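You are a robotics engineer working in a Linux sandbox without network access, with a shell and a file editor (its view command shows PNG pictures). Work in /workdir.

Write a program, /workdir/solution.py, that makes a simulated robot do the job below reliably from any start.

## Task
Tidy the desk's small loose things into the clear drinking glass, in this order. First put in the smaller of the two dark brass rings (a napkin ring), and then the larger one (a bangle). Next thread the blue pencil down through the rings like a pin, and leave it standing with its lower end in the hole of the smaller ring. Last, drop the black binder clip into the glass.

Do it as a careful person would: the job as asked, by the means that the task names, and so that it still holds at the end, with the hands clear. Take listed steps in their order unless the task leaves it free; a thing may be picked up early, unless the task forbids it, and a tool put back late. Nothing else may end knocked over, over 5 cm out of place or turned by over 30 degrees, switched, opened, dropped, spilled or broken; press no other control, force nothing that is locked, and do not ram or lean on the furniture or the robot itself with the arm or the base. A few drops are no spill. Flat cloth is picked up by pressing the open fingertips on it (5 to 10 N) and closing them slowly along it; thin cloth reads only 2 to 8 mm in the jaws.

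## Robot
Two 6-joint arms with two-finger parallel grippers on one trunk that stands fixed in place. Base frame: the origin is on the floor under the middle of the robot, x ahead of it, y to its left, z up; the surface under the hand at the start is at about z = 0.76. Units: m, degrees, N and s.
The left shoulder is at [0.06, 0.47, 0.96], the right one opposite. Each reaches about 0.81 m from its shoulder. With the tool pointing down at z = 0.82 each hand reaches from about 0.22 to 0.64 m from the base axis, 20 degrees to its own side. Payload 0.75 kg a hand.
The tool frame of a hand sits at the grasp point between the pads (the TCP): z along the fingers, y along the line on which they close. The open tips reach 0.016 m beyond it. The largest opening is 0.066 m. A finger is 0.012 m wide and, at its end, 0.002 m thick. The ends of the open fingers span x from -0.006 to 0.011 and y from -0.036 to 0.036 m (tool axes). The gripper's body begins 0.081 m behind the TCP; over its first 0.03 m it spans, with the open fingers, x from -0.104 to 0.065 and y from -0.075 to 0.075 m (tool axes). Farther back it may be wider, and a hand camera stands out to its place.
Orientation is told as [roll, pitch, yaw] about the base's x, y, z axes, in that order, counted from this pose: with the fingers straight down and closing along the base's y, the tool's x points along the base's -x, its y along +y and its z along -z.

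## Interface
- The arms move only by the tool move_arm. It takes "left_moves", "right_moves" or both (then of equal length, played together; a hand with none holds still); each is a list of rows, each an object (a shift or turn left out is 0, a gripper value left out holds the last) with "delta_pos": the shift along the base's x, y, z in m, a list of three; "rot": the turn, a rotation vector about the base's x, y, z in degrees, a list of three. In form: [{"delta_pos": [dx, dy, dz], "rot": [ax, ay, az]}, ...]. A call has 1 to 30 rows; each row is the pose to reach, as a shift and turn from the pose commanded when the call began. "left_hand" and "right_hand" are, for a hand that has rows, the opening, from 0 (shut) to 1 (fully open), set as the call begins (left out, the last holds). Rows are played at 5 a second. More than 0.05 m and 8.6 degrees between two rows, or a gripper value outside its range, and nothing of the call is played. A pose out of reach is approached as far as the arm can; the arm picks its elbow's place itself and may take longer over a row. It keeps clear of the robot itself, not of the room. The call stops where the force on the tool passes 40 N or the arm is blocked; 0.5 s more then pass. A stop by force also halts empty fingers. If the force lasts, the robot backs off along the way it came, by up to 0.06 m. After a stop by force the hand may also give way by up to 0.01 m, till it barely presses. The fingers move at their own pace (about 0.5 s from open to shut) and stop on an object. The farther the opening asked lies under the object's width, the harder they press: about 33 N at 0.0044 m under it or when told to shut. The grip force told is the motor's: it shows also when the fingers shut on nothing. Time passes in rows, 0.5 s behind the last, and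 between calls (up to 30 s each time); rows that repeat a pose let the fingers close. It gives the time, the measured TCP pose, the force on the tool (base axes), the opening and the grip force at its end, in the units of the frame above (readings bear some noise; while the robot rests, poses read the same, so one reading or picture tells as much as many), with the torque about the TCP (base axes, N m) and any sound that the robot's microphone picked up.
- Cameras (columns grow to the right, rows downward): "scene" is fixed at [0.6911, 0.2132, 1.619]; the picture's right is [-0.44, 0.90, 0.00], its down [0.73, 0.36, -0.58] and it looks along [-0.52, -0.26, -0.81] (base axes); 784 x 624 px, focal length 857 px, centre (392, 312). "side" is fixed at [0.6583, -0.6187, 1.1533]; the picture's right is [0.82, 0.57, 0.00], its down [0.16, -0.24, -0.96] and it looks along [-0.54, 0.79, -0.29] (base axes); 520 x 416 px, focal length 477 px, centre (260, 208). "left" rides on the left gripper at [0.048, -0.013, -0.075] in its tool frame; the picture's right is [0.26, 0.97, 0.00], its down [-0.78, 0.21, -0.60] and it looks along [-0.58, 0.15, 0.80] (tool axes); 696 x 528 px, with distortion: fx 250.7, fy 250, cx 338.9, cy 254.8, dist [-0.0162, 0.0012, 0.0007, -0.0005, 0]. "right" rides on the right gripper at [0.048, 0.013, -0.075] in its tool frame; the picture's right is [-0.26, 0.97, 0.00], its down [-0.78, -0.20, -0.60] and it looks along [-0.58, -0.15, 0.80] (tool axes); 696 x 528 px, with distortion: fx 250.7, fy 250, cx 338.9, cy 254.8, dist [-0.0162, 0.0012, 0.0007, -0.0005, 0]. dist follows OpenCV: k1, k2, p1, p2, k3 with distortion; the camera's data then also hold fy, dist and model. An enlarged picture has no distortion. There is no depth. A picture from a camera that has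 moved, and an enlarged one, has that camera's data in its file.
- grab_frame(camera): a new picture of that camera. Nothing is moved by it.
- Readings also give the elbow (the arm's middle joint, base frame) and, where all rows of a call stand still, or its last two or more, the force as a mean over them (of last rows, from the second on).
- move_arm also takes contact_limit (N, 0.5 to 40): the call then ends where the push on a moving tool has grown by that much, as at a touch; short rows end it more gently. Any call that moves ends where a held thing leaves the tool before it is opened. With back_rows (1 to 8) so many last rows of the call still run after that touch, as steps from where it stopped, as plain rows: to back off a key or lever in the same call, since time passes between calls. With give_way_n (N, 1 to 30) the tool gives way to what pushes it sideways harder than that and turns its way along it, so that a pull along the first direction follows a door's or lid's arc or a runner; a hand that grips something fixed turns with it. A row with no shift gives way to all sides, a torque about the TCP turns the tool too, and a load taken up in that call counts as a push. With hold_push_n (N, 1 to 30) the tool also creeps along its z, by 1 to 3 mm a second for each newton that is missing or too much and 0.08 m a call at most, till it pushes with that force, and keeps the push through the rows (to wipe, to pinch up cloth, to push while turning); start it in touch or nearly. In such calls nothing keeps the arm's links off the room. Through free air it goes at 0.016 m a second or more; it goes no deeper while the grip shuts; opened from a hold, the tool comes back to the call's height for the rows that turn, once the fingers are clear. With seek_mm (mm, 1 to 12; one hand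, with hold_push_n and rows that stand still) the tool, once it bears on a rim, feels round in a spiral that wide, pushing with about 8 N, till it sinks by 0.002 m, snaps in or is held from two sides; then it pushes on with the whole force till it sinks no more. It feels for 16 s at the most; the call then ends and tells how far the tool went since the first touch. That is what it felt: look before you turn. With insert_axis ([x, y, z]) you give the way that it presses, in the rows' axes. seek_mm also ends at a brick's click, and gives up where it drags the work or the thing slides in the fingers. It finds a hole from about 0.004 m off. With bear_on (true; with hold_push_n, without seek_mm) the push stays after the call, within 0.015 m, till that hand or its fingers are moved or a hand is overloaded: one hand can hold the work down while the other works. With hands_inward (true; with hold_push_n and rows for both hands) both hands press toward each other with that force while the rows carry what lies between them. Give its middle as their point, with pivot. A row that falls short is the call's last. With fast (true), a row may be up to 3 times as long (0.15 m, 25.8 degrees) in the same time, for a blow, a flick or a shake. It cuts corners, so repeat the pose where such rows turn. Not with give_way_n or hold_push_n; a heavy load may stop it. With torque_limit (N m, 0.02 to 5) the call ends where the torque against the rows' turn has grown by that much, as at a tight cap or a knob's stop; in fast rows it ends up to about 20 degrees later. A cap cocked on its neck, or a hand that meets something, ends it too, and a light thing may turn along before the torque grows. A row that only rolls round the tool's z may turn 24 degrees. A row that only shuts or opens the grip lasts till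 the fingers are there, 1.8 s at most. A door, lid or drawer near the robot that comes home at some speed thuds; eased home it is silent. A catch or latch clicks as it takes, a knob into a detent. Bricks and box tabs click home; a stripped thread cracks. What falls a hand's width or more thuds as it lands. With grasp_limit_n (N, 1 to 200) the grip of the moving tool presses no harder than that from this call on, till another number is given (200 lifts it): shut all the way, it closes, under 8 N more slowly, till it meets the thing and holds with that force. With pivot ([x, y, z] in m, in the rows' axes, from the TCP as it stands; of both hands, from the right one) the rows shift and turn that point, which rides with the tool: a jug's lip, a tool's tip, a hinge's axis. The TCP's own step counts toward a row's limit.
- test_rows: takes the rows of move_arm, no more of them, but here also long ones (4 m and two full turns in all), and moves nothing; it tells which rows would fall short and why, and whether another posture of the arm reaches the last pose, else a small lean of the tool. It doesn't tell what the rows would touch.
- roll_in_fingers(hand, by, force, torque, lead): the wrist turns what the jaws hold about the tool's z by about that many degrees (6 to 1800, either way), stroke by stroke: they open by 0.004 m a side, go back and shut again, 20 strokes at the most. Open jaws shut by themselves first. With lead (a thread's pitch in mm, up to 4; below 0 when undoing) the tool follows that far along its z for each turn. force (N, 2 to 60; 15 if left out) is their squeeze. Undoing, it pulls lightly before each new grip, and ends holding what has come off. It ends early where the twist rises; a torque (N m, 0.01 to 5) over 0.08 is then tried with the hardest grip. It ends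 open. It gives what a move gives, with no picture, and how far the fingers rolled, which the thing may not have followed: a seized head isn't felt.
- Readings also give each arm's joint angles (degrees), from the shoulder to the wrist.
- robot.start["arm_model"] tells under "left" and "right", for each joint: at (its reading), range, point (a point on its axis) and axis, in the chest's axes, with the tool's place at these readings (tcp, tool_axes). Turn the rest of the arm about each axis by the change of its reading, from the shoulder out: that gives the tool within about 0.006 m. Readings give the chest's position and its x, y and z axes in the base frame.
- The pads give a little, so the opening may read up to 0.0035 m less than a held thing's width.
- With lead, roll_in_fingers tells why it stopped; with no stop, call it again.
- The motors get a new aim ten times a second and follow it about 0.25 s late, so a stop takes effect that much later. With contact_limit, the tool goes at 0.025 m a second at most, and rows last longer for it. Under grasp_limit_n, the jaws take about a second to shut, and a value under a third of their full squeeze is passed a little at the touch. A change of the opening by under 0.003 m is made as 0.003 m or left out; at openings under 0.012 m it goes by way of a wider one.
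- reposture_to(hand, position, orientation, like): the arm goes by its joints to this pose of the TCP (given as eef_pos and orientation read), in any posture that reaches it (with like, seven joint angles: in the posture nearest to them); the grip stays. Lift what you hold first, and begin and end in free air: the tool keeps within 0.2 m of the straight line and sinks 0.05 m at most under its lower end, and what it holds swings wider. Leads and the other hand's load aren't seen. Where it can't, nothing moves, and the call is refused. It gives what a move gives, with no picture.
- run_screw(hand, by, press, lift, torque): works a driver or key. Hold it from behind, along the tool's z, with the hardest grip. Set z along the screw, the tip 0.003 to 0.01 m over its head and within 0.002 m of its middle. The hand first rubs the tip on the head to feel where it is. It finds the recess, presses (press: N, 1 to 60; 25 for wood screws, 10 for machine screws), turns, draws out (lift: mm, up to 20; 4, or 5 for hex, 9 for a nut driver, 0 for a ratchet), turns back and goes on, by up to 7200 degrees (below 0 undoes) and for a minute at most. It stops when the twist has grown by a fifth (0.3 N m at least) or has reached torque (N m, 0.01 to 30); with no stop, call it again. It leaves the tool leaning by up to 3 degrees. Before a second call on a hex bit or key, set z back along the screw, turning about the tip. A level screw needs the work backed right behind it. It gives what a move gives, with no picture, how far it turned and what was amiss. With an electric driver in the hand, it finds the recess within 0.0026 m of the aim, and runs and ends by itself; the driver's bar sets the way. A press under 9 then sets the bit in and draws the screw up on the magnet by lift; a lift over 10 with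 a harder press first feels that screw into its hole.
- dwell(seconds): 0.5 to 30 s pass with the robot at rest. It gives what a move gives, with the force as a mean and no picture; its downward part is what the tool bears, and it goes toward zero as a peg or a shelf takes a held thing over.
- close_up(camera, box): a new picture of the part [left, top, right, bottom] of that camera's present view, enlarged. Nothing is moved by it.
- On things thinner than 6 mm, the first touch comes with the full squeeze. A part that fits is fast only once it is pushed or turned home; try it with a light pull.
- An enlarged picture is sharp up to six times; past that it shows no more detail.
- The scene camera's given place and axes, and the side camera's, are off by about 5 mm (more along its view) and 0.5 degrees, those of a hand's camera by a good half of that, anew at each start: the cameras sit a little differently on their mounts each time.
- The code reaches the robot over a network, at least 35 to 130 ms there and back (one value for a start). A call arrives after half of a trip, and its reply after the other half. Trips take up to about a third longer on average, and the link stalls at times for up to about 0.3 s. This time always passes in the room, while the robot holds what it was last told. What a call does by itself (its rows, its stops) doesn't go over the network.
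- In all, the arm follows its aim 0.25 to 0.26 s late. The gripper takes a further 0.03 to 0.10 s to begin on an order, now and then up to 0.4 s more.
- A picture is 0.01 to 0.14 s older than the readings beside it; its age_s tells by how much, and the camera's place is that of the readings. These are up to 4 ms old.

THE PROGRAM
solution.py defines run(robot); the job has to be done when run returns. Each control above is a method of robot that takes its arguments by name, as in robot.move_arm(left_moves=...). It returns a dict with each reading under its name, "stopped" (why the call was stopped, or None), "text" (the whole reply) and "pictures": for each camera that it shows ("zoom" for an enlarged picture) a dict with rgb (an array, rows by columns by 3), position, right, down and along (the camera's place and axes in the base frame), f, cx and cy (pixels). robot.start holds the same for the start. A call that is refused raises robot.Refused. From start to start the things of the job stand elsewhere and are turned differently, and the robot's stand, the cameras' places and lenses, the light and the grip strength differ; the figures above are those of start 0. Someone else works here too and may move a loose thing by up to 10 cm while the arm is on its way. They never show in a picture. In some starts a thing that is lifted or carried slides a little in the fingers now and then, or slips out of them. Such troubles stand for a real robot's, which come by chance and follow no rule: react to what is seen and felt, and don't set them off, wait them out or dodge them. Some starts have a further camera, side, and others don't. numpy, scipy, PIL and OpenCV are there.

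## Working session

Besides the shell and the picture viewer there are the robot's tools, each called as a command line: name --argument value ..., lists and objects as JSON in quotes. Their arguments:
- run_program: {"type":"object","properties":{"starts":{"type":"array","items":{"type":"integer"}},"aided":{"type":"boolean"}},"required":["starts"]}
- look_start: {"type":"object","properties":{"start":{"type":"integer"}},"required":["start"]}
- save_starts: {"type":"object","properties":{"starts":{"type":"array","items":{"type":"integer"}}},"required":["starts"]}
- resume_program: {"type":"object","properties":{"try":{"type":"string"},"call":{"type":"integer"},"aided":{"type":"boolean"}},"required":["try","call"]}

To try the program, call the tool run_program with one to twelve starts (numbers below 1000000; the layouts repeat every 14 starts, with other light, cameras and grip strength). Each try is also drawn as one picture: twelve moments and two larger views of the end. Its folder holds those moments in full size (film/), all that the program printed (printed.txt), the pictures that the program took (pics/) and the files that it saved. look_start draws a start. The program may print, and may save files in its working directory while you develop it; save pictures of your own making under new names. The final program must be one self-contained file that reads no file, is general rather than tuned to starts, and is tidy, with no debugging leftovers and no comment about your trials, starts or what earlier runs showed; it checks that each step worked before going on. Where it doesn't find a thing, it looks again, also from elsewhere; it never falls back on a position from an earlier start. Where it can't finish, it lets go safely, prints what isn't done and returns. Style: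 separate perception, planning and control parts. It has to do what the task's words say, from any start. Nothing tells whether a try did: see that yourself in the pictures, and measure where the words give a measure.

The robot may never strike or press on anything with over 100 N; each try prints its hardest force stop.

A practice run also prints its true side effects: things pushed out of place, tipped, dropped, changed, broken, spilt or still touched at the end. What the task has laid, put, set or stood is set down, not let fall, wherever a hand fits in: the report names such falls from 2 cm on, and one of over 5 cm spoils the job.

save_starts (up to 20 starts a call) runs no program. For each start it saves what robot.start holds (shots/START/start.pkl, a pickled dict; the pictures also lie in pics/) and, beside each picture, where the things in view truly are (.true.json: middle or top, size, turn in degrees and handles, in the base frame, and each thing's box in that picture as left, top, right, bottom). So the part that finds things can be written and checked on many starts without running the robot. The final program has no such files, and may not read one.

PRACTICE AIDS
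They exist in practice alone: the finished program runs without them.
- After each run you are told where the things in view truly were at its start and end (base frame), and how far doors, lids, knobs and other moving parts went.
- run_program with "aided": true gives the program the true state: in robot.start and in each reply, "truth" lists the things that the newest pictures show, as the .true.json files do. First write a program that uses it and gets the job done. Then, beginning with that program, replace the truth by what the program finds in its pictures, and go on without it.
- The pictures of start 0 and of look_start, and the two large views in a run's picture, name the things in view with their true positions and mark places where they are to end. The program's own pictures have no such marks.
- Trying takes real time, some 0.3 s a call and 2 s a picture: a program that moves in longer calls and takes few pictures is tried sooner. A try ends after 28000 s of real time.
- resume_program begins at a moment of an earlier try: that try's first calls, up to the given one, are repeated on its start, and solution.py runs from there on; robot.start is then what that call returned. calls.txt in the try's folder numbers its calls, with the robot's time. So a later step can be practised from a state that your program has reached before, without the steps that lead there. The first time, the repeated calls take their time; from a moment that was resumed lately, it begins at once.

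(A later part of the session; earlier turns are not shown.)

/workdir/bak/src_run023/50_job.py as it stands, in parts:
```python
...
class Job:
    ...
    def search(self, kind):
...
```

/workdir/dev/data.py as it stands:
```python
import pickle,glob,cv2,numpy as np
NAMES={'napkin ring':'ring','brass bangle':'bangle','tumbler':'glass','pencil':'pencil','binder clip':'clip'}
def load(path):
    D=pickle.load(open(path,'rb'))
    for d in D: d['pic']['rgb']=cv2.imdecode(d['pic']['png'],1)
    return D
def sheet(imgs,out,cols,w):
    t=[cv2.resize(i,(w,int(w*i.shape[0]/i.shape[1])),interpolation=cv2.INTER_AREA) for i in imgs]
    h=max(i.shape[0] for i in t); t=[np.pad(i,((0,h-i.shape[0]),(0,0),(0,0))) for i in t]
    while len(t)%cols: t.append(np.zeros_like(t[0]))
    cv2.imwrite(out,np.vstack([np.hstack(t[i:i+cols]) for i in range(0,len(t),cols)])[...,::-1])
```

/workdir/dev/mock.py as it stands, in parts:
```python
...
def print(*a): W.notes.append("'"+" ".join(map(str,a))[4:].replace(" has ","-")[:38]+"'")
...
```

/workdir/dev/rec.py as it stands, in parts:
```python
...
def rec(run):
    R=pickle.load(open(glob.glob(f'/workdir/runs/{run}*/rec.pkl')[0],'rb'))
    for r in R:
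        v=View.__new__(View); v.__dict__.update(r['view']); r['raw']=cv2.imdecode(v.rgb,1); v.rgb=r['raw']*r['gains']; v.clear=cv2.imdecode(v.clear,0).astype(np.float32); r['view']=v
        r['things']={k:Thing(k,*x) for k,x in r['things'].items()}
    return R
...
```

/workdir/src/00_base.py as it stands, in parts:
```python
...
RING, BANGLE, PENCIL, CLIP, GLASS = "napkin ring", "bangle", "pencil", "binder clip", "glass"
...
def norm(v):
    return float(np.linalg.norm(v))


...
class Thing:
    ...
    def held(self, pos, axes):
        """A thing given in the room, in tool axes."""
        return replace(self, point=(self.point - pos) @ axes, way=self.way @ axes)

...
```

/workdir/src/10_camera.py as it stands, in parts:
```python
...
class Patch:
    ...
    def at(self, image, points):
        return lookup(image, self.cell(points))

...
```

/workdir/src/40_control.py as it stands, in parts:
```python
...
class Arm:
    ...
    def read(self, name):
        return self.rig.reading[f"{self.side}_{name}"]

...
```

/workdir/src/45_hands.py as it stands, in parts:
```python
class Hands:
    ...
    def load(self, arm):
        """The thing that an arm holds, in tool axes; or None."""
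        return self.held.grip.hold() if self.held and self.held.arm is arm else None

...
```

View /workdir/v/a.png

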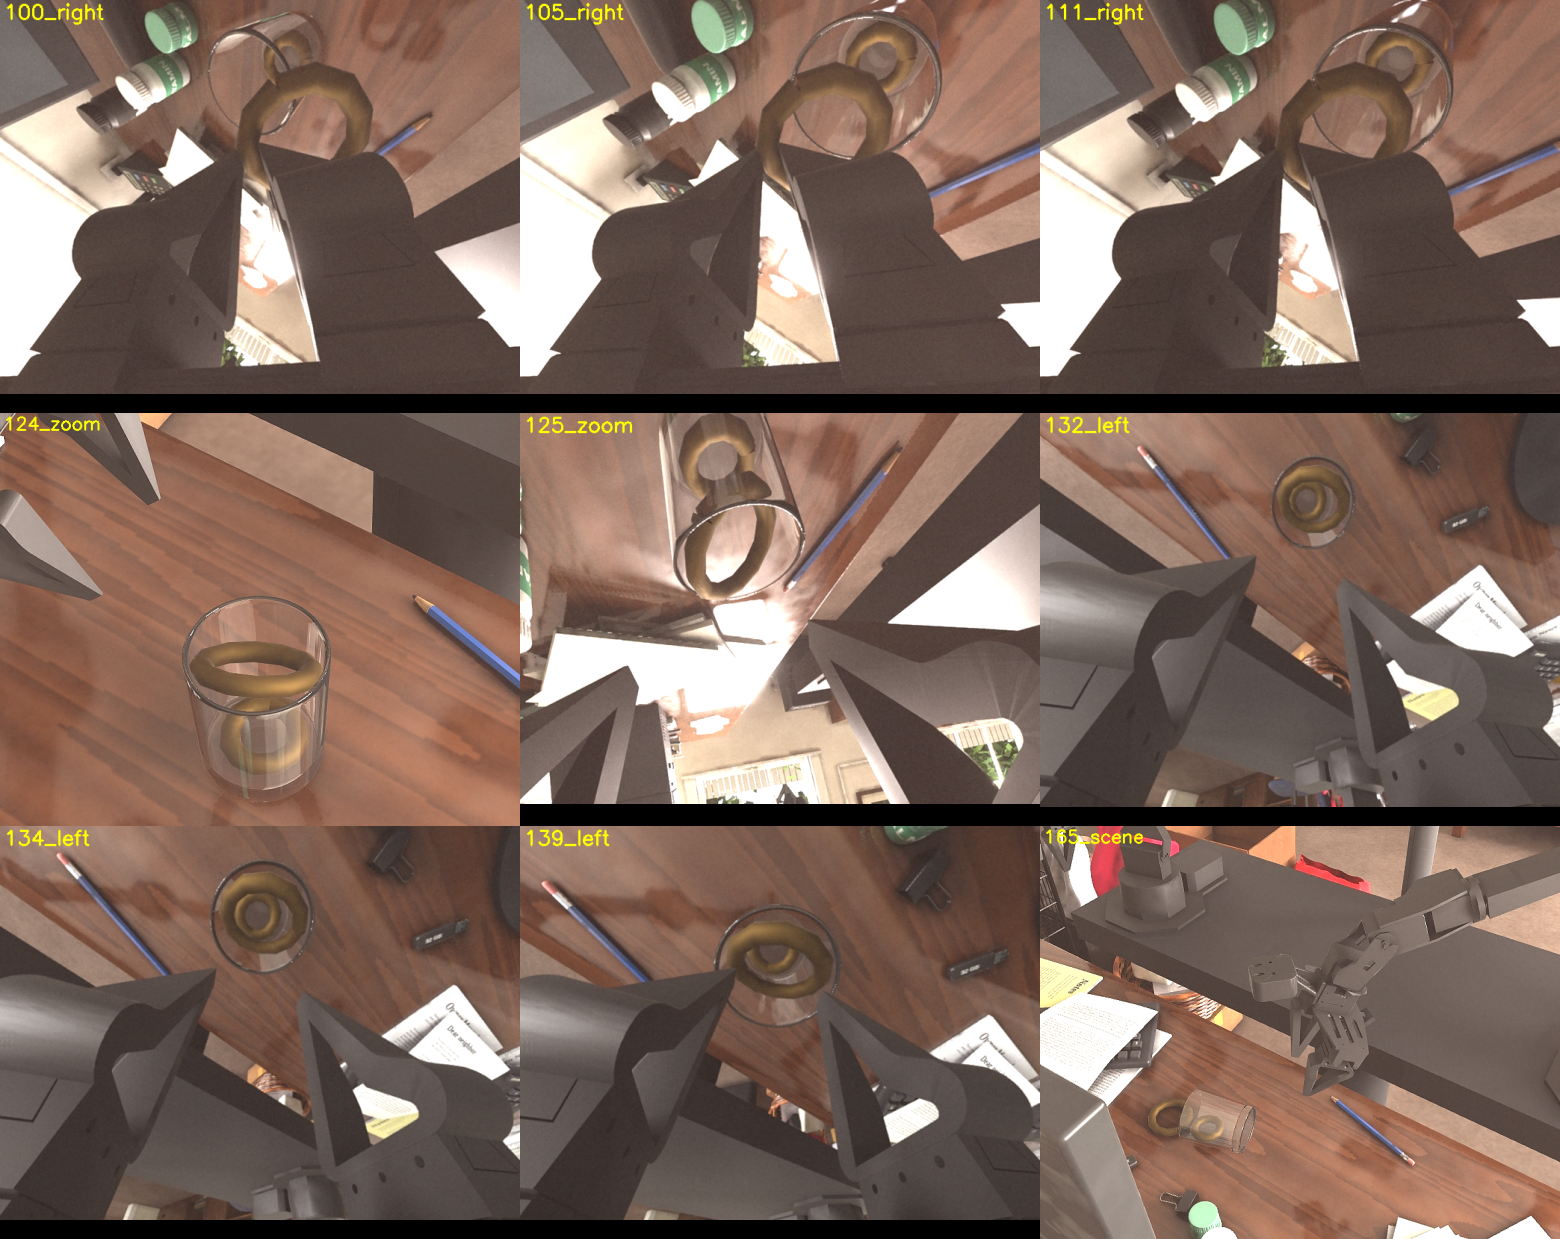

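```bash
cd /workdir; cat > dev/t27.py <<'E'
"""first rest of the bangle in the glass against the phases of its corners and of the glass"""
import re, sys, glob, numpy as np
def nums(s): return [float(x) for x in re.findall(r'-?\d+\.?\d*(?:e-?\d+)?', s)]
rows=[]
for r in sorted(sum([glob.glob(f'/workdir/runs/{p}*') for p in sys.argv[1:]], [])):
    try: L = open(r + '/log.txt').read().split('\n')
    except Exception: continue
    ban=gl=held=hov=goal=None; rel=False
    for l in L:
        if 'TRUE brass' in l: ban = nums(l.split('bangle')[1])
        if 'TRUE tumbler' in l: gl = nums(l.split('tumbler')[1])
        if ' glass [' in l and '<bangle' in l.split('->')[0]: held=nums(l.split('<bangle')[1].split('>')[0]); hov=ban
        if 'hover [' in l and held and not rel: goal=nums(l.split('-> Pose')[1]) if '-> Pose' in l else None
        if 'grip [0.0360' in l and goal and not rel:
            rel=True; at=nums(l.split('|')[1])
        if rel and 'fit_ring' in l and '-> <bangle' in l and ban:
            v = nums(l.split('-> <bangle')[1]); n=np.array(held[3:6]); n/=np.linalg.norm(n)
            ax=np.cross([0,0,1],n); ax/=np.linalg.norm(ax); phi=np.degrees(np.arctan2(ax[1],ax[0]))
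            y=np.radians(hov[3]); bx=np.array([np.cos(y),np.sin(y),0]); bx[2]=-(bx@n)/n[2]; bx/=np.linalg.norm(bx)
            psi=np.degrees(np.arctan2(bx@np.cross(n,ax),bx@ax))
            rows.append((ban[2],f'{r[14:]:12s} z {1000*(ban[2]-.852):4.0f} tilt {ban[4]:3.0f} (held {hov[4]:.0f}) dyaw {(ban[3]-hov[3]+180)%360-180:4.0f} off {1000*np.hypot(ban[0]-gl[0],ban[1]-gl[1]):.0f} psi {psi%30:4.1f} phi-glass {(phi-gl[3])%180:5.1f} %30 {(phi-gl[3])%30:4.1f} %22.5 {(phi-gl[3])%22.5:4.1f} relyaw {(ban[3]-gl[3])%30:4.1f}', (psi,phi-gl[3],ban[2],ban[4])))
            break
for z,s,_ in sorted(rows): print(s)
import pickle; pickle.dump([x for _,_,x in rows],open('/tmp/ph.pkl','wb'))
E
python dev/t27.py 021 022 023 024 025 026 029 030
```

```text
026_start41  z  -18 tilt  36 (held 35) dyaw    0 off 0 psi 26.5 phi-glass  26.9 %30 26.9 %22.5  4.4 relyaw 28.0
026_start44  z  -18 tilt  36 (held 34) dyaw   -1 off 0 psi  3.9 phi-glass 151.6 %30  1.6 %22.5 16.6 relyaw  0.0
030_start51  z  -18 tilt  26 (held 34) dyaw    3 off 0 psi 11.4 phi-glass  13.3 %30 13.3 %22.5 13.3 relyaw  0.0
030_start54  z  -18 tilt  35 (held 32) dyaw   -5 off 0 psi  7.4 phi-glass 101.5 %30 11.5 %22.5 11.5 relyaw  9.0
026_start39  z  -17 tilt  35 (held 33) dyaw    6 off 1 psi  6.1 phi-glass  64.7 %30  4.7 %22.5 19.7 relyaw 22.0
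029_start46  z  -17 tilt  34 (held 33) dyaw    2 off 1 psi 19.6 phi-glass  81.7 %30 21.7 %22.5 14.2 relyaw 15.0
029_start47  z  -17 tilt  37 (held 34) dyaw    0 off 1 psi 18.5 phi-glass   8.3 %30  8.3 %22.5  8.3 relyaw  2.0
030_start53  z  -17 tilt  36 (held 32) dyaw   -3 off 1 psi 25.9 phi-glass  33.4 %30  3.4 %22.5 10.9 relyaw  1.0
030_start55  z  -17 tilt  39 (held 34) dyaw    1 off 1 psi 16.0 phi-glass 115.9 %30 25.9 %22.5  3.4 relyaw 16.0
030_start56  z  -17 tilt  33 (held 35) dyaw    2 off 0 psi 12.9 phi-glass 140.7 %30 20.7 %22.5  5.7 relyaw 11.0
029_start45  z  -12 tilt  25 (held 33) dyaw   -4 off 1 psi  2.9 phi-glass 105.0 %30 15.0 %22.5 15.0 relyaw 19.0
029_start48  z  -10 tilt  34 (held 33) dyaw    1 off 1 psi 24.6 phi-glass  49.1 %30 19.1 %22.5  4.1 relyaw 11.0
026_start40  z   -7 tilt  27 (held 34) dyaw    0 off 2 psi 29.0 phi-glass  57.2 %30 27.2 %22.5 12.2 relyaw 26.0
026_start42  z   -7 tilt  33 (held 35) dyaw    0 off 1 psi  9.8 phi-glass  31.3 %30  1.3 %22.5  8.8 relyaw 13.0
029_start50  z   -6 tilt  25 (held 33) dyaw   -2 off 0 psi 10.1 phi-glass  62.7 %30  2.7 %22.5 17.7 relyaw 14.0
026_start43  z   -5 tilt  28 (held 31) dyaw    2 off 0 psi  7.1 phi-glass  87.9 %30 27.9 %22.5 20.4 relyaw  3.0
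030_start52  z   -4 tilt  34 (held 33) dyaw    0 off 2 psi 22.6 phi-glass  24.5 %30 24.5 %22.5  2.0 relyaw 12.0
029_start49  z   -3 tilt  26 (held 33) dyaw    0 off 0 psi  7.3 phi-glass  52.3 %30 22.3 %22.5  7.3 relyaw  1.0
```

```bash
cd /workdir; awk '/pick \[bangle/{f=1} f' runs/025_start30/log.txt | grep -v -e '   low' -e ' trim ' -e ' pic ' -e TEXT | head -34 | cut -c1-210; ls runs/025_start30/pics | head -40 | tr '\n' ' '
```

```text
  74.2 pick [bangle] -> Pick(right G(bangle p10 r90 b0.029 l0) yaw 180 c0.2 relay None) 
  83.9 travel [right [ 0.2851 -0.1885  0.8867] yaw 180 p 10 0.0360] -> None | [ 0.2868 -0.1877  0.8862] gap 0.0360 F [-6. -8.  3.]
  83.9 thing [right bangle] -> <bangle [ 0.267  -0.2181  0.764 ] [0. 0. 1.] s0.75> 
  85.3 thing [right bangle] -> <bangle [ 0.2672 -0.219   0.7642] [0. 0. 1.] s0.77> 
  85.3 glass_moved [] -> False 
  93.6 feel [] -> True | [ 0.2684 -0.1898  0.7769] gap 0.0357 F [ 1.  1. -2.]
  97.0 grip [0.0000] -> None | [ 0.2672 -0.1892  0.7787] gap 0.0120 F [-2. -2. -1.]
  98.2 take [Pick(right G(bangle p10 r90 b0.029 l0) yaw 180 c0.2 relay None)] -> None | [ 0.266  -0.1883  0.8078] gap 0.0120 F [ -1.  -2. -10.]
  98.2 release [right G(bangle p10 r90 b0.029 l0)] -> Pose([0.435  0.0592 0.8715] yaw 100 p 12 c0.1) 
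 103.7 travel [right [0.3509 0.0449 0.9521] yaw 100 p 12 None] -> None | [0.3495 0.0459 0.9508] gap 0.0120 F [ -7. -19.  -1.]
 103.7   TRUE brass bangle [0.339, 0.036, 0.922] 117.0 36
 103.7 glass [right <bangle [0.3326 0.0427 0.9244] [-0.55 -0.11  0.83] s0.00>] -> <glass [0.4097 0.0556 0.8528] [0. 0. 1.] s0.66> 
 104.8   TRUE brass bangle [0.351, 0.049, 0.895] 117.0 36
 104.8 glass [right <bangle [0.3444 0.0547 0.8985] [-0.55 -0.1   0.83] s0.00>] -> <glass [0.4092 0.0558 0.8529] [0. 0. 1.] s0.61> 
 108.5   TRUE brass bangle [0.414, 0.049, 0.882] 117.0 35
 108.5 glass [right <bangle [0.4084 0.0544 0.8851] [-0.55 -0.08  0.83] s0.00>] -> <glass [0.4118 0.0545 0.8529] [0. 0. 1.] s0.67> 
 108.5 hover [right functools.partial(<bound method _wrap.<locals>.w of <<run_pa] -> Pose([0.4286 0.0578 0.8774] yaw 100 p 12 c0.1) | [0.4254 0.0579 0.9114] gap 0.0120 F [-11. -22.  -2.]
 115.8 grip [0.0260] -> None | [0.4291 0.0557 0.8735] gap 0.0260 F [-2. -6.  3.]
 119.0 put_in [] -> None 
 119.0 bring [bangle] -> None 
 119.0 viewpoint [right []] -> Pose([0.3512 0.0417 0.9546] yaw 0 p 34 c1.7) 
 124.2 travel [right [0.3512 0.0417 0.9546] yaw 0 p 34 0.0660] -> None | [0.3506 0.0419 0.9544] gap 0.0660 F [ -7. -24.  -3.]
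 124.2   TRUE tumbler [0.418, 0.05, 0.806] 180.0 0
 124.2   TRUE brass bangle [0.419, 0.05, 0.834] 123.0 43
 124.2 align 0.56 shift [ 1.7 -0.6 -1.7] tilt [ 0.7 -0.  -0. ] grain 0.34
 124.2 align 0.45 shift [-0.5  1.  -1.5] tilt [ 0.7 -0.5  0. ] grain 0.46
 124.2 two_views [right [napkin ring] 0.1000] -> [view view] | [0.3506 0.0419 0.9544] gap 0.0660 F [ -7. -24.  -3.]
 124.2 fit_ring [<bangle [0.4118 0.0545 0.851 ] [0. 0. 1.] s0.00> [[0] [0] arr(11,)] arr(17,)] -> <bangle [0.4126 0.0557 0.8358] [-0.58 -0.24  0.78] s0.48> 
 124.2 pencil_line [] -> <pencil [0.4086 0.0585 0.7772] [-0.03 -0.03 -1.  ] s0.01> 
 124.2 inspect [bangle] -> None 
 130.5 travel [right [ 0.3  -0.42  1.06] yaw 0 p 0] -> None | [ 0.2999 -0.4204  1.0606] gap 0.0660 F [12.  4.  4.]
 130.5 pushing [left bangle] -> Pose([0.4305 0.0623 0.8619] yaw 200 p -12 c1.3) 
 130.5 pushing [right bangle] -> Pose([0.4286 0.0615 0.861 ] yaw 200 p -20 c8.8) 
 130.5 pushing [left bangle] -> Pose([0.4305 0.0623 0.8619] yaw 200 p -12 c1.3) ls: cannot access 'runs/025_start30/pics': No such file or directory
```

```bash
cd /workdir; cat > dev/t27.py <<'E'
"""first rest of the bangle in the glass against the phases of its corners and of the glass"""
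import re, sys, glob, numpy as np
def nums(s): return [float(x) for x in re.findall(r'-?\d+\.?\d*(?:e-?\d+)?', s)]
rows=[]
for r in sorted(sum([glob.glob(f'/workdir/runs/{p}*') for p in sys.argv[1:]], [])):
    try: L = open(r + '/log.txt').read().split('\n')
    except Exception: continue
    ban=gl=held=hov=goal=None; rel=False
    for l in L:
        if 'TRUE brass' in l: ban = nums(l.split('bangle')[1])
        if 'TRUE tumbler' in l: gl = nums(l.split('tumbler')[1])
        if ' glass [' in l and '<bangle' in l.split('->')[0]: held=nums(l.split('<bangle')[1].split('>')[0]); hov=ban; gl0=gl
        if 'hover [' in l and held and not rel and '-> Pose' in l: goal=nums(l.split('-> Pose')[1]); hp=nums(l.split('|')[1])
        if re.search(r'grip \[0\.0[23]',l) and goal and not rel:
            rel=True; at=nums(l.split('|')[1])
        if rel and 'fit_ring' in l and '-> <bangle' in l and ban:
            v = nums(l.split('-> <bangle')[1]); n=np.array(held[3:6]); n/=np.linalg.norm(n)
            ax=np.cross([0,0,1],n); ax/=np.linalg.norm(ax); phi=np.degrees(np.arctan2(ax[1],ax[0]))
            y=np.radians(hov[3]); bx=np.array([np.cos(y),np.sin(y),0]); bx[2]=-(bx@n)/n[2]; bx/=np.linalg.norm(bx)
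            psi=np.degrees(np.arctan2(bx@np.cross(n,ax),bx@ax))
            relp=np.array(hov[:3])+np.array(at[:3])-np.array(hp[:3]); o=relp-np.array([*gl0[:2],.852]); hi=np.cross(ax,[0,0,-1.]); hi*=-np.sign(hi@n)
            rows.append((ban[2],f'{r[14:]:12s} z {1000*(ban[2]-.852):4.0f} tilt {ban[4]:3.0f} (held {hov[4]:.0f}) rel z {1000*o[2]:3.0f} side {1000*o@ax:3.0f} high {1000*o@hi:3.0f} gap {1000*at[3]:.0f} dyaw {(ban[3]-hov[3]+180)%360-180:4.0f} glass {1000*np.hypot(gl[0]-gl0[0],gl[1]-gl0[1]):.0f} {gl[3]-gl0[3]:.0f} psi {psi%360:4.0f} phi-glass {(phi-gl[3])%180:5.1f}', (psi,phi-gl[3],ban[2],ban[4],o[2])))
            break
for z,s,_ in sorted(rows): print(s)
import pickle; pickle.dump([x for _,_,x in rows],open('/tmp/ph.pkl','wb'))
E
python dev/t27.py 021 022 023 024 025 026 029 030
```

```text
025_start29  z  -20 tilt  58 (held 33) rel z  -5 side   1 high  -5 gap 26 dyaw   -7 glass 0 -1 psi   42 phi-glass  30.3
025_start30  z  -18 tilt  43 (held 35) rel z  -8 side   3 high  -1 gap 26 dyaw    6 glass 0 360 psi  202 phi-glass  98.3
025_start34  z  -18 tilt  34 (held 33) rel z  -5 side   3 high   0 gap 26 dyaw   -1 glass 2 1 psi  277 phi-glass  47.1
025_start36  z  -18 tilt  33 (held 33) rel z  -8 side  -1 high  -1 gap 26 dyaw    4 glass 0 0 psi  150 phi-glass  71.9
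026_start41  z  -18 tilt  36 (held 35) rel z -15 side  -3 high   2 gap 36 dyaw    0 glass 1 -1 psi  117 phi-glass  26.9
026_start44  z  -18 tilt  36 (held 34) rel z -13 side   2 high   0 gap 36 dyaw   -1 glass 0 0 psi  214 phi-glass 151.6
030_start51  z  -18 tilt  26 (held 34) rel z -14 side   2 high   2 gap 36 dyaw    3 glass 1 -4 psi  281 phi-glass  13.3
030_start54  z  -18 tilt  35 (held 32) rel z -11 side   1 high   2 gap 36 dyaw   -5 glass 1 1 psi   37 phi-glass 101.5
024_start23  z  -17 tilt  35 (held 35) rel z  -8 side   5 high  -0 gap 26 dyaw   -5 glass 0 0 psi  282 phi-glass 177.0
024_start25  z  -17 tilt  47 (held 37) rel z  -5 side   4 high   4 gap 26 dyaw   -4 glass 0 -1 psi  136 phi-glass  74.0
025_start31  z  -17 tilt  33 (held 33) rel z  -4 side  -1 high   0 gap 26 dyaw    1 glass 0 0 psi   18 phi-glass  33.1
025_start33  z  -17 tilt  58 (held 39) rel z  -8 side   0 high   3 gap 26 dyaw  -13 glass 0 0 psi   45 phi-glass   9.3
025_start35  z  -17 tilt  35 (held 36) rel z  -5 side   1 high   0 gap 26 dyaw    4 glass 0 -1 psi  259 phi-glass  54.3
025_start37  z  -17 tilt  43 (held 34) rel z  -9 side   1 high   2 gap 26 dyaw    6 glass 1 -2 psi  282 phi-glass  11.5
026_start39  z  -17 tilt  35 (held 33) rel z -11 side   1 high  -0 gap 36 dyaw    6 glass 0 0 psi  126 phi-glass  64.7
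029_start46  z  -17 tilt  34 (held 33) rel z -11 side  -3 high   1 gap 36 dyaw    2 glass 1 -2 psi  350 phi-glass  81.7
029_start47  z  -17 tilt  37 (held 34) rel z -10 side   1 high   2 gap 36 dyaw    0 glass 1 1 psi  319 phi-glass   8.3
030_start53  z  -17 tilt  36 (held 32) rel z  -9 side  -2 high   2 gap 36 dyaw   -3 glass 0 -1 psi  146 phi-glass  33.4
030_start55  z  -17 tilt  39 (held 34) rel z -11 side  -4 high   2 gap 36 dyaw    1 glass 0 0 psi  106 phi-glass 115.9
030_start56  z  -17 tilt  33 (held 35) rel z -12 side   2 high  -1 gap 36 dyaw    2 glass 1 -7 psi  313 phi-glass 140.7
024_start22  z  -16 tilt  34 (held 34) rel z -12 side   0 high  -1 gap 26 dyaw   -1 glass 0 0 psi  276 phi-glass  20.8
025_start28  z  -16 tilt  54 (held 33) rel z  -6 side   7 high   2 gap 26 dyaw   -3 glass 6 0 psi  301 phi-glass  34.3
029_start45  z  -12 tilt  25 (held 33) rel z -19 side   2 high   0 gap 36 dyaw   -4 glass 0 0 psi  123 phi-glass 105.0
029_start48  z  -10 tilt  34 (held 33) rel z -12 side   3 high   0 gap 36 dyaw    1 glass 1 -1 psi  205 phi-glass  49.1
024_start21  z   -7 tilt  37 (held 36) rel z  -5 side   3 high   1 gap 26 dyaw    1 glass 0 0 psi  284 phi-glass  52.3
026_start40  z   -7 tilt  27 (held 34) rel z -18 side   3 high   1 gap 36 dyaw    0 glass 1 2 psi  269 phi-glass  57.2
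026_start42  z   -7 tilt  33 (held 35) rel z -17 side   8 high  -4 gap 36 dyaw    0 glass 3 -2 psi  280 phi-glass  31.3
029_start50  z   -6 tilt  25 (held 33) rel z -13 side   4 high  -1 gap 36 dyaw   -2 glass 0 -1 psi  160 phi-glass  62.7
025_start27  z   -5 tilt  34 (held 34) rel z  -7 side   3 high   3 gap 26 dyaw    0 glass 0 0 psi  122 phi-glass  15.4
026_start43  z   -5 tilt  28 (held 31) rel z  -6 side   0 high  -0 gap 36 dyaw    2 glass 0 0 psi  247 phi-glass  87.9
024_start24  z   -4 tilt  36 (held 35) rel z  -3 side   1 high   2 gap 26 dyaw    1 glass 0 0 psi  197 phi-glass   1.7
030_start52  z   -4 tilt  34 (held 33) rel z  -5 side   0 high   1 gap 36 dyaw    0 glass 0 0 psi  233 phi-glass  24.5
024_start26  z   -3 tilt  27 (held 34) rel z  -7 side  -2 high  -1 gap 26 dyaw    0 glass 0 0 psi   10 phi-glass  79.5
025_start38  z   -3 tilt  33 (held 33) rel z  -2 side  -1 high  -1 gap 26 dyaw    1 glass 0 1 psi   83 phi-glass 120.1
029_start49  z   -3 tilt  26 (held 33) rel z  -7 side   1 high   2 gap 36 dyaw    0 glass 0 0 psi  277 phi-glass  52.3
025_start32  z   -2 tilt  31 (held 34) rel z  -5 side  -2 high  -0 gap 26 dyaw    0 glass 0 0 psi  354 phi-glass  69.3
```

```bash
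cd /workdir; python - <<'E'
exec(open('/workdir/dev/env.py').read())
ims=[]
for n,box in [('031_start59/pics/074_right',None),('031_start59/pics/076_right',None),('031_start59/pics/134_left',(260,20,430,190)),('031_start59/pics/139_left',(240,90,420,270))]:
    im=cv2.imread(f'runs/{n}.png')[...,::-1]
    if box is None: box=(220,60,480,320)
    im=cv2.resize(im[box[1]:box[3],box[0]:box[2]],(620,620),interpolation=cv2.INTER_CUBIC)
    ims.append(np.clip(im*1.9,0,255).astype(np.uint8).copy())
sheet(ims,'/workdir/v/a.png',2,620)
E
```

```text
(no output)
```

View /workdir/v/a.png

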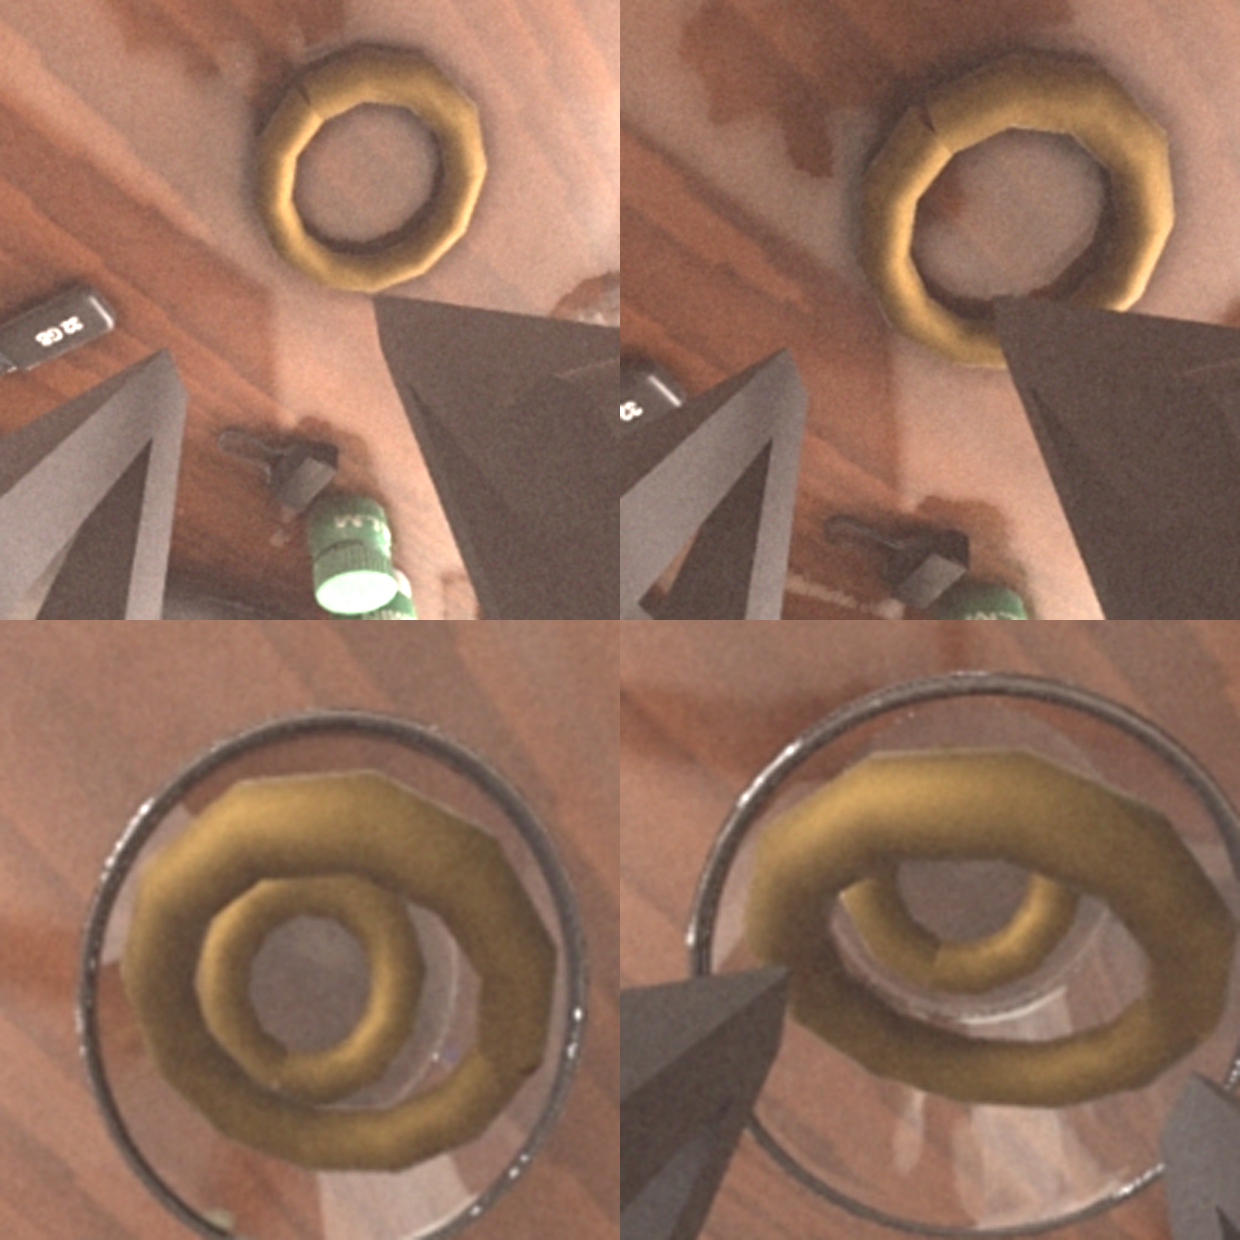

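```bash
cd /workdir; python - <<'E'
import pickle, numpy as np
D=np.array(pickle.load(open('/tmp/ph.pkl','rb'))); psi,phi,z,tilt,rel=D.T
jam=(z>0.838)*1.0; d=(z-.852)*1000
p=(psi+15)%30-15; a=phi+np.degrees(np.arctan(np.tan(np.radians(p))*np.cos(np.radians(34))))
print('psi harm',[ (N,round(abs(((d-d.mean())*np.exp(1j*N*np.radians(psi))).mean())/d.std(),2)) for N in (2,6,10,12,14,16,24)])
for name,x in (('vertex-glass',a),('axis-glass',phi)):
    print(name,[(N,round(abs(((d-d.mean())*np.exp(1j*N*np.radians(x))).mean())/d.std(),2)) for N in range(2,50,2)])
for j in (1,0): print(j, sorted(np.round(p[jam==j]).astype(int).tolist()))
E
grep -h 'tumbler\|bangle' -A0 start0/pics/000_scene*.json | head; ls start0/pics shots 2>/dev/null | head -30
```

```text
psi harm [(2, np.float64(0.09)), (6, np.float64(0.14)), (10, np.float64(0.21)), (12, np.float64(0.09)), (14, np.float64(0.04)), (16, np.float64(0.04)), (24, np.float64(0.21))]
vertex-glass [(2, np.float64(0.15)), (4, np.float64(0.11)), (6, np.float64(0.17)), (8, np.float64(0.07)), (10, np.float64(0.2)), (12, np.float64(0.06)), (14, np.float64(0.4)), (16, np.float64(0.17)), (18, np.float64(0.14)), (20, np.float64(0.03)), (22, np.float64(0.18)), (24, np.float64(0.08)), (26, np.float64(0.26)), (28, np.float64(0.15)), (30, np.float64(0.26)), (32, np.float64(0.05)), (34, np.float64(0.04)), (36, np.float64(0.18)), (38, np.float64(0.32)), (40, np.float64(0.12)), (42, np.float64(0.14)), (44, np.float64(0.14)), (46, np.float64(0.26)), (48, np.float64(0.25))]
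axis-glass [(2, np.float64(0.14)), (4, np.float64(0.13)), (6, np.float64(0.17)), (8, np.float64(0.02)), (10, np.float64(0.19)), (12, np.float64(0.19)), (14, np.float64(0.05)), (16, np.float64(0.13)), (18, np.float64(0.13)), (20, np.float64(0.17)), (22, np.float64(0.15)), (24, np.float64(0.08)), (26, np.float64(0.13)), (28, np.float64(0.29)), (30, np.float64(0.2)), (32, np.float64(0.07)), (34, np.float64(0.15)), (36, np.float64(0.09)), (38, np.float64(0.25)), (40, np.float64(0.22)), (42, np.float64(0.33)), (44, np.float64(0.11)), (46, np.float64(0.14)), (48, np.float64(0.18))]
1 [-13, -7, -7, -6, -5, -1, 2, 3, 7, 7, 10, 10, 10, 14]
0 [-15, -14, -14, -12, -11, -11, -10, -8, -4, -3, 0, 1, 4, 6, 6, 7, 7, 11, 12, 12, 12, 13]
shots:
0
1
10
11
12
13
14
15
16
17
18
19
2
3
4
5
6
7
8
9

start0/pics:
000_left.json
000_left.png
000_right.json
000_right.png
000_scene.json
000_scene.png
000_side.json
```

```bash
cd /workdir; cat > /tmp/fitn.py <<'E'
import pickle, numpy as np
from scipy.stats import spearmanr
D=np.array(pickle.load(open('/tmp/ph.pkl','rb'))); psi,phi,z,tilt,rel=D.T
jam=(z>0.838)*1.0; d=(z-.852)*1000
def need(psi,phi,th,N,off,M=12,voff=0):
    v=np.radians(psi+voff+np.arange(M)*360/M); x,y=0.03*np.cos(v),0.03*np.sin(v)*np.cos(np.radians(th))
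    w=np.radians(off+np.arange(N)*360/N-phi)
    return (np.outer(x,np.cos(w))+np.outer(y,np.sin(w))).max()
res=[]
for M in (8,10,12,14,16):
  for voff in (0,180/M):
    for N in range(8,34,2):
        for off in (0,180/N):
            n=np.array([need(a,b,34,N,off,M,voff) for a,b in zip(psi,phi)])
            auc=(n[jam==1][:,None]>n[jam==0][None]).mean()
            res.append((auc,M,voff,N,off))
for r in sorted(res)[::-1][:8]: print(np.round(r,2))
_,M,voff,N,off=max(res)
n=np.array([need(a,b,34,N,off,M,voff) for a,b in zip(psi,phi)])
print(' '.join(f'{1000*n[i]:.2f}:{d[i]:.0f}' for i in np.argsort(n)))
E
python /tmp/fitn.py; python - <<'E'
import json,glob
for t in json.load(open(glob.glob('/workdir/shots/0/**/*scene*.true.json',recursive=True)[0])):
    pass
d=json.load(open(glob.glob('/workdir/shots/0/**/*scene*.true.json',recursive=True)[0]))
for t in (d if isinstance(d,list) else d.get('things',[])):
    if t['name'] in ('tumbler','brass bangle','napkin ring'): print(t)
E
```

```text
[ 0.85 12.    0.   14.   12.86]
[ 0.77 12.   15.   14.    0.  ]
[ 0.74 10.   18.   28.    0.  ]
[ 0.74 10.   18.   18.    0.  ]
[ 0.72 10.   18.   26.    0.  ]
[ 0.71 10.   18.   22.    8.18]
[ 0.7  8.  22.5 12.  15. ]
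[ 0.7  16.    0.   26.    6.92]
29.13:-17 29.20:-16 29.21:-17 29.29:-18 29.31:-17 29.32:-18 29.32:-17 29.33:-17 29.37:-18 29.41:-18 29.44:-17 29.50:-17 29.63:-18 29.63:-17 29.64:-17 29.64:-17 29.64:-6 29.68:-12 29.69:-17 29.70:-4 29.71:-7 29.72:-7 29.75:-18 29.76:-3 29.78:-4 29.78:-20 29.79:-10 29.81:-17 29.83:-3 29.86:-7 29.86:-5 29.90:-18 29.92:-5 29.93:-3 29.94:-16 29.94:-2
{'name': 'napkin ring', 'centre': [0.239, -0.02, 0.766], 'size': [0.057, 0.057, 0.017], 'yaw': 6.0, 'tilt': 0, 'foot_top_z': [0.758, 0.774], 'box': [363, 363, 408, 402]}
{'name': 'tumbler', 'centre': [0.391, 0.005, 0.806], 'size': [0.08, 0.078, 0.092], 'yaw': 66.0, 'tilt': 0, 'foot_top_z': [0.76, 0.852], 'box': [297, 431, 380, 537]}
{'name': 'brass bangle', 'centre': [0.275, -0.122, 0.766], 'size': [0.077, 0.077, 0.017], 'yaw': 121.0, 'tilt': 0, 'foot_top_z': [0.758, 0.774], 'box': [262, 347, 324, 401]}
```

```bash
cd /workdir; cat > dev/t28.py <<'E'
"""every resting pose of the bangle in the glass: the width it needs against its depth"""
import re, sys, glob, numpy as np
def nums(s): return [float(x) for x in re.findall(r'-?\d+\.?\d*(?:e-?\d+)?', s)]
def verts(yaw,tilt,az):
    n=np.array([np.sin(np.radians(tilt))*np.cos(az),np.sin(np.radians(tilt))*np.sin(az),np.cos(np.radians(tilt))])
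    y=np.radians(yaw); bx=np.array([np.cos(y),np.sin(y),0]); bx[2]=-(bx@n)/n[2]; bx/=np.linalg.norm(bx); by=np.cross(n,bx)
    a=np.radians(np.arange(12)*30); return 0.03*(np.outer(np.cos(a),bx)+np.outer(np.sin(a),by))
def need(v,gyaw):
    w=np.radians(gyaw+180/14+np.arange(14)*360/14); m=v[:,:2]@np.array([np.cos(w),np.sin(w)])
    i=np.unravel_index(m.argmax(),m.shape); return 1000*m.max(), 1000*abs(v[i[0],2])
if __name__=='__main__':
  rows=[]
  for r in sorted(sum([glob.glob(f'/workdir/runs/{p}*') for p in sys.argv[1:]], [])):
    try: L = open(r + '/log.txt').read().split('\n')
    except Exception: continue
    ban=gl=last=None
    for l in L:
        if 'TRUE brass' in l: ban = nums(l.split('bangle')[1])
        if 'TRUE tumbler' in l: gl = nums(l.split('tumbler')[1])
        if 'fit_ring' in l and '-> <bangle' in l and ban and ban[2]>0.8:
            v = nums(l.split('-> <bangle')[1])
            if v[6]<0.33 or (last and abs(last[2]-ban[2])<0.0015 and abs(last[4]-ban[4])<3): continue
            n,h=need(verts(ban[3],ban[4],np.arctan2(v[4],v[3])),gl[3])
            rows.append((n,f'{n:.2f}:{1000*(ban[2]-.852):.0f}(t{ban[4]:.0f} h{h:.0f}{"" if last is None else " later"})')); last=ban
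  print('  '.join(s for _,s in sorted(rows)))
E
python dev/t28.py 024 025 026 028 029 030
```

```text
29.07:-20(t31 h4 later)  29.10:-17(t31 h4 later)  29.10:-17(t39 h5)  29.11:-20(t35 h4 later)  29.12:-18(t36 h3)  29.15:-18(t36 h3)  29.15:-24(t38 h5 later)  29.16:-20(t58 h5)  29.16:-18(t26 h4)  29.16:-19(t33 h3 later)  29.16:-17(t35 h4)  29.17:-17(t30 h4 later)  29.20:-21(t42 h5 later)  29.20:-16(t54 h6)  29.20:-17(t30 h4 later)  29.21:-17(t43 h4)  29.22:-17(t47 h4)  29.22:-18(t27 h4 later)  29.23:-17(t29 h3 later)  29.23:-18(t33 h2)  29.23:-16(t25 h1 later)  29.24:-23(t62 h6 later)  29.24:-18(t27 h3 later)  29.24:-18(t28 h3 later)  29.24:-18(t34 h4)  29.25:-21(t40 h2 later)  29.25:-17(t26 h2 later)  29.26:-20(t50 h4 later)  29.27:-15(t20 h0 later)  29.27:-17(t29 h2 later)  29.28:-12(t25 h3)  29.28:-17(t58 h4)  29.29:-16(t21 h4 later)  29.29:-18(t35 h1)  29.29:-18(t48 h4 later)  29.33:-19(t26 h2 later)  29.34:-18(t43 h5)  29.34:-17(t34 h3)  29.36:-17(t35 h3)  29.36:-15(t17 h1 later)  29.40:-17(t37 h3)  29.42:-17(t33 h2)  29.43:-5(t28 h4)  29.45:-17(t33 h0)  29.53:-10(t34 h4)  29.53:-28(t77 h1 later)  29.58:-16(t34 h3)  29.59:-17(t36 h1)  29.61:-17(t35 h1)  29.65:-17(t38 h0 later)  29.71:-7(t37 h4)  29.72:-7(t27 h0)  29.72:-6(t25 h2)  29.75:-7(t27 h2)  29.80:-7(t33 h3)  29.81:-16(t24 h1 later)  29.81:-7(t31 h3 later)  29.81:-4(t36 h2)  29.82:-3(t33 h2)  29.83:-15(t45 h2 later)  29.84:-23(t66 h2 later)  29.85:-7(t15 h2 later)  29.88:-2(t31 h3)  29.89:-3(t26 h1)  29.89:-5(t34 h2)  29.91:-4(t34 h0)  29.91:-3(t21 h1 later)  29.98:-3(t27 h0)
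```

```bash
cd /workdir; cat dev/env.py; sed -n 90,125p dev/tail.py; cat > dev/t29.py <<'E'
"""collect hand pictures with the held bangle or napkin ring"""
exec(open('/workdir/dev/rec.py').read().split("if __name__")[0])
import re
def nums(s): return [float(x) for x in re.findall(r'-?\d+\.?\d*(?:e-?\d+)?', s)]
out=[]
for d in sorted(sum([glob.glob(f'/workdir/runs/{p}*') for p in sys.argv[1:]],[])):
    run=d.split('/')[-1]
    try: L=open(d+'/log.txt').read().split('\n'); R=pickle.load(open(d+'/rec.pkl','rb'))
    except Exception as e: print(run,e); continue
    pic=None
    for l in L:
        m=re.search(r'  pic (\d+) ',l)
        if m: pic=int(m.group(1))
        if ' pick [' in l: grip=l.split('G(')[1].split(')')[0] if 'G(' in l else None
        if ' glass [' in l and re.search('<(bangle|napkin)',l.split('->')[0]) and pic is not None and pic<len(R):
            kind=BANGLE if '<bangle' in l else RING
            h=nums(l.split('<')[1].split('>')[0][6:]); g=nums(l.split('-> <glass')[1]) if '-> <glass' in l else None
            out.append(dict(run=run,pic=pic,kind=kind,held=h,glass=g,rec=R[pic],grip=grip))
pickle.dump(out,open('/workdir/dev/held.pkl','wb')); print(len(out), out[0]['rec'].keys())
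E
python dev/t29.py 024 025 026 029 030; ls -la dev/held.pkl
```

```text
import sys,glob,time; sys.path.insert(0,'/workdir/dev')
from data import *
for _f in sorted(glob.glob('/workdir/src/[0-4]*.py')): exec(compile(open(_f).read(),_f,'exec'))
np.set_printoptions(precision=4,suppress=True,linewidth=200)
def shotset(s):
    d=pickle.load(open(f'/workdir/shots/{s}/start.pkl','rb')); return d
def axes_of(d,side): return Rotation.from_euler('xyz',d[side+'_orientation'],degrees=True).as_matrix()@TOOL_DOWN
KIND={'napkin ring':RING,'brass bangle':BANGLE,'tumbler':GLASS,'pencil':PENCIL,'binder clip':CLIP}
def true_thing(t):
    k=KIND[t['name']]; c=np.array(t['centre'])
    if k==PENCIL: w=heading(t['yaw']); return Thing(k,c+w*0.086,w)
    if k==CLIP: w=heading(t['yaw']+90); return Thing(k,at_height(c-w*0.0155,REST_Z[k]),w)
    return Thing(k,at_height(c,REST_Z[k]))
def views_of(path):
    """calibrated views of a collection run"""
    D=load(path); gains={d['cam']:white_balance(d['pic']['rgb']) for d in D if d['tag']=='start'}
    mount={}
    for side in('left','right'):
        mount[side]=fit_mount([Shot(side,View(d['pic'],gains[side]),d['tcp'],d['axes'],d['gap']) for d in D if d['cam']==side and d['tag'] in('start','near','far')])
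    for d in D:
        v=View(d['pic'],gains[d['cam']])
        if d['cam'] in mount: v=v.moved(d['axes']@mount[d['cam']]); hide_fingers(v,d['tcp'],d['axes'],d['gap'])
        d['view']=v; d['true']={KIND[t['name']]:true_thing(t) for t in d['truth'] or [] if t['name'] in KIND}
    return D
class FakeRobot:
    def __init__(s,start): s.start=start
def offline(s):
    """rig, eyes and room from a collection run"""
    D=load(f'/workdir/runs/012_start{s}/data.pkl'); st=shotset(s%20)
    st['pictures']={d['cam']:d['pic'] for d in D if d['tag']=='start'}
    rig=Rig(FakeRobot(st)); eyes=Eyes(rig)
    shots=[Shot(d['cam'],View(d['pic'],eyes.gains[d['cam']]),d['pic']['position'] if d['tcp'] is None else d['tcp'],d['axes'],d['gap']) for d in D if d['tag'] in('start','near','far') and d['cam']!='side']
    eyes.first=shots[:3]
    things=eyes.calibrate(shots); room=Room([eyes.corrected(x) for x in shots],things)
    T={}
    for d in D[:10]:
        for t in d['truth'] or []: T[t['name']+(str(t['centre']) if t['name']=='lid' else '')]=t
    return rig,eyes,room,T
                    old.append(t['centre'])
        return r
_init = Job.__init__
def _newinit(self, robot):
    self.rig = Rig(robot); self.room = None; _job[0] = self; _init(self, robot)
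Job.__init__ = _newinit
_run = run
def run(robot):
    t0 = time.process_time()
    try: _run(_Robot(robot))
    except Exception: _say(traceback.format_exc()); _print(traceback.format_exc()[-600:])
    j = _job[0]
    if j and j.room: _say('END', _f(list(j.room.things.values())), j.room.inside, "cpu", round(time.process_time() - t0), "MB", __import__("resource").getrusage(0).ru_maxrss // 1024, "lookalikes", len(j.room.lookalikes))
    out = []
    for cam, t, v, tr, th, al in _rec:
        d = dict(v.__dict__); g = j.eyes.gains[cam]
        d['rgb'] = cv2.imencode('.png', np.clip(np.round(v.rgb / g), 0, 255).astype(np.uint8))[1]; d['clear'] = cv2.imencode('.png', v.clear.astype(np.uint8))[1]
        out.append(dict(al=al, cam=cam, t=t, view=d, gains=g, truth=tr, things={k: (x.point, x.way) for k, x in th.items()}))
    pickle.dump(out, open('rec.pkl', 'wb'))
024_start22 [Errno 2] No such file or directory: '/workdir/runs/024_start22/rec.pkl'
024_start26 [Errno 2] No such file or directory: '/workdir/runs/024_start26/rec.pkl'
025_start31 [Errno 2] No such file or directory: '/workdir/runs/025_start31/rec.pkl'
025_start32 [Errno 2] No such file or directory: '/workdir/runs/025_start32/rec.pkl'
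025_start34 [Errno 2] No such file or directory: '/workdir/runs/025_start34/rec.pkl'
025_start35 [Errno 2] No such file or directory: '/workdir/runs/025_start35/rec.pkl'
025_start38 [Errno 2] No such file or directory: '/workdir/runs/025_start38/rec.pkl'
185 dict_keys(['al', 'cam', 't', 'view', 'gains', 'truth', 'things'])
-rw-r--r-- 1 agent agent 90278421 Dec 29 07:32 dev/held.pkl
```

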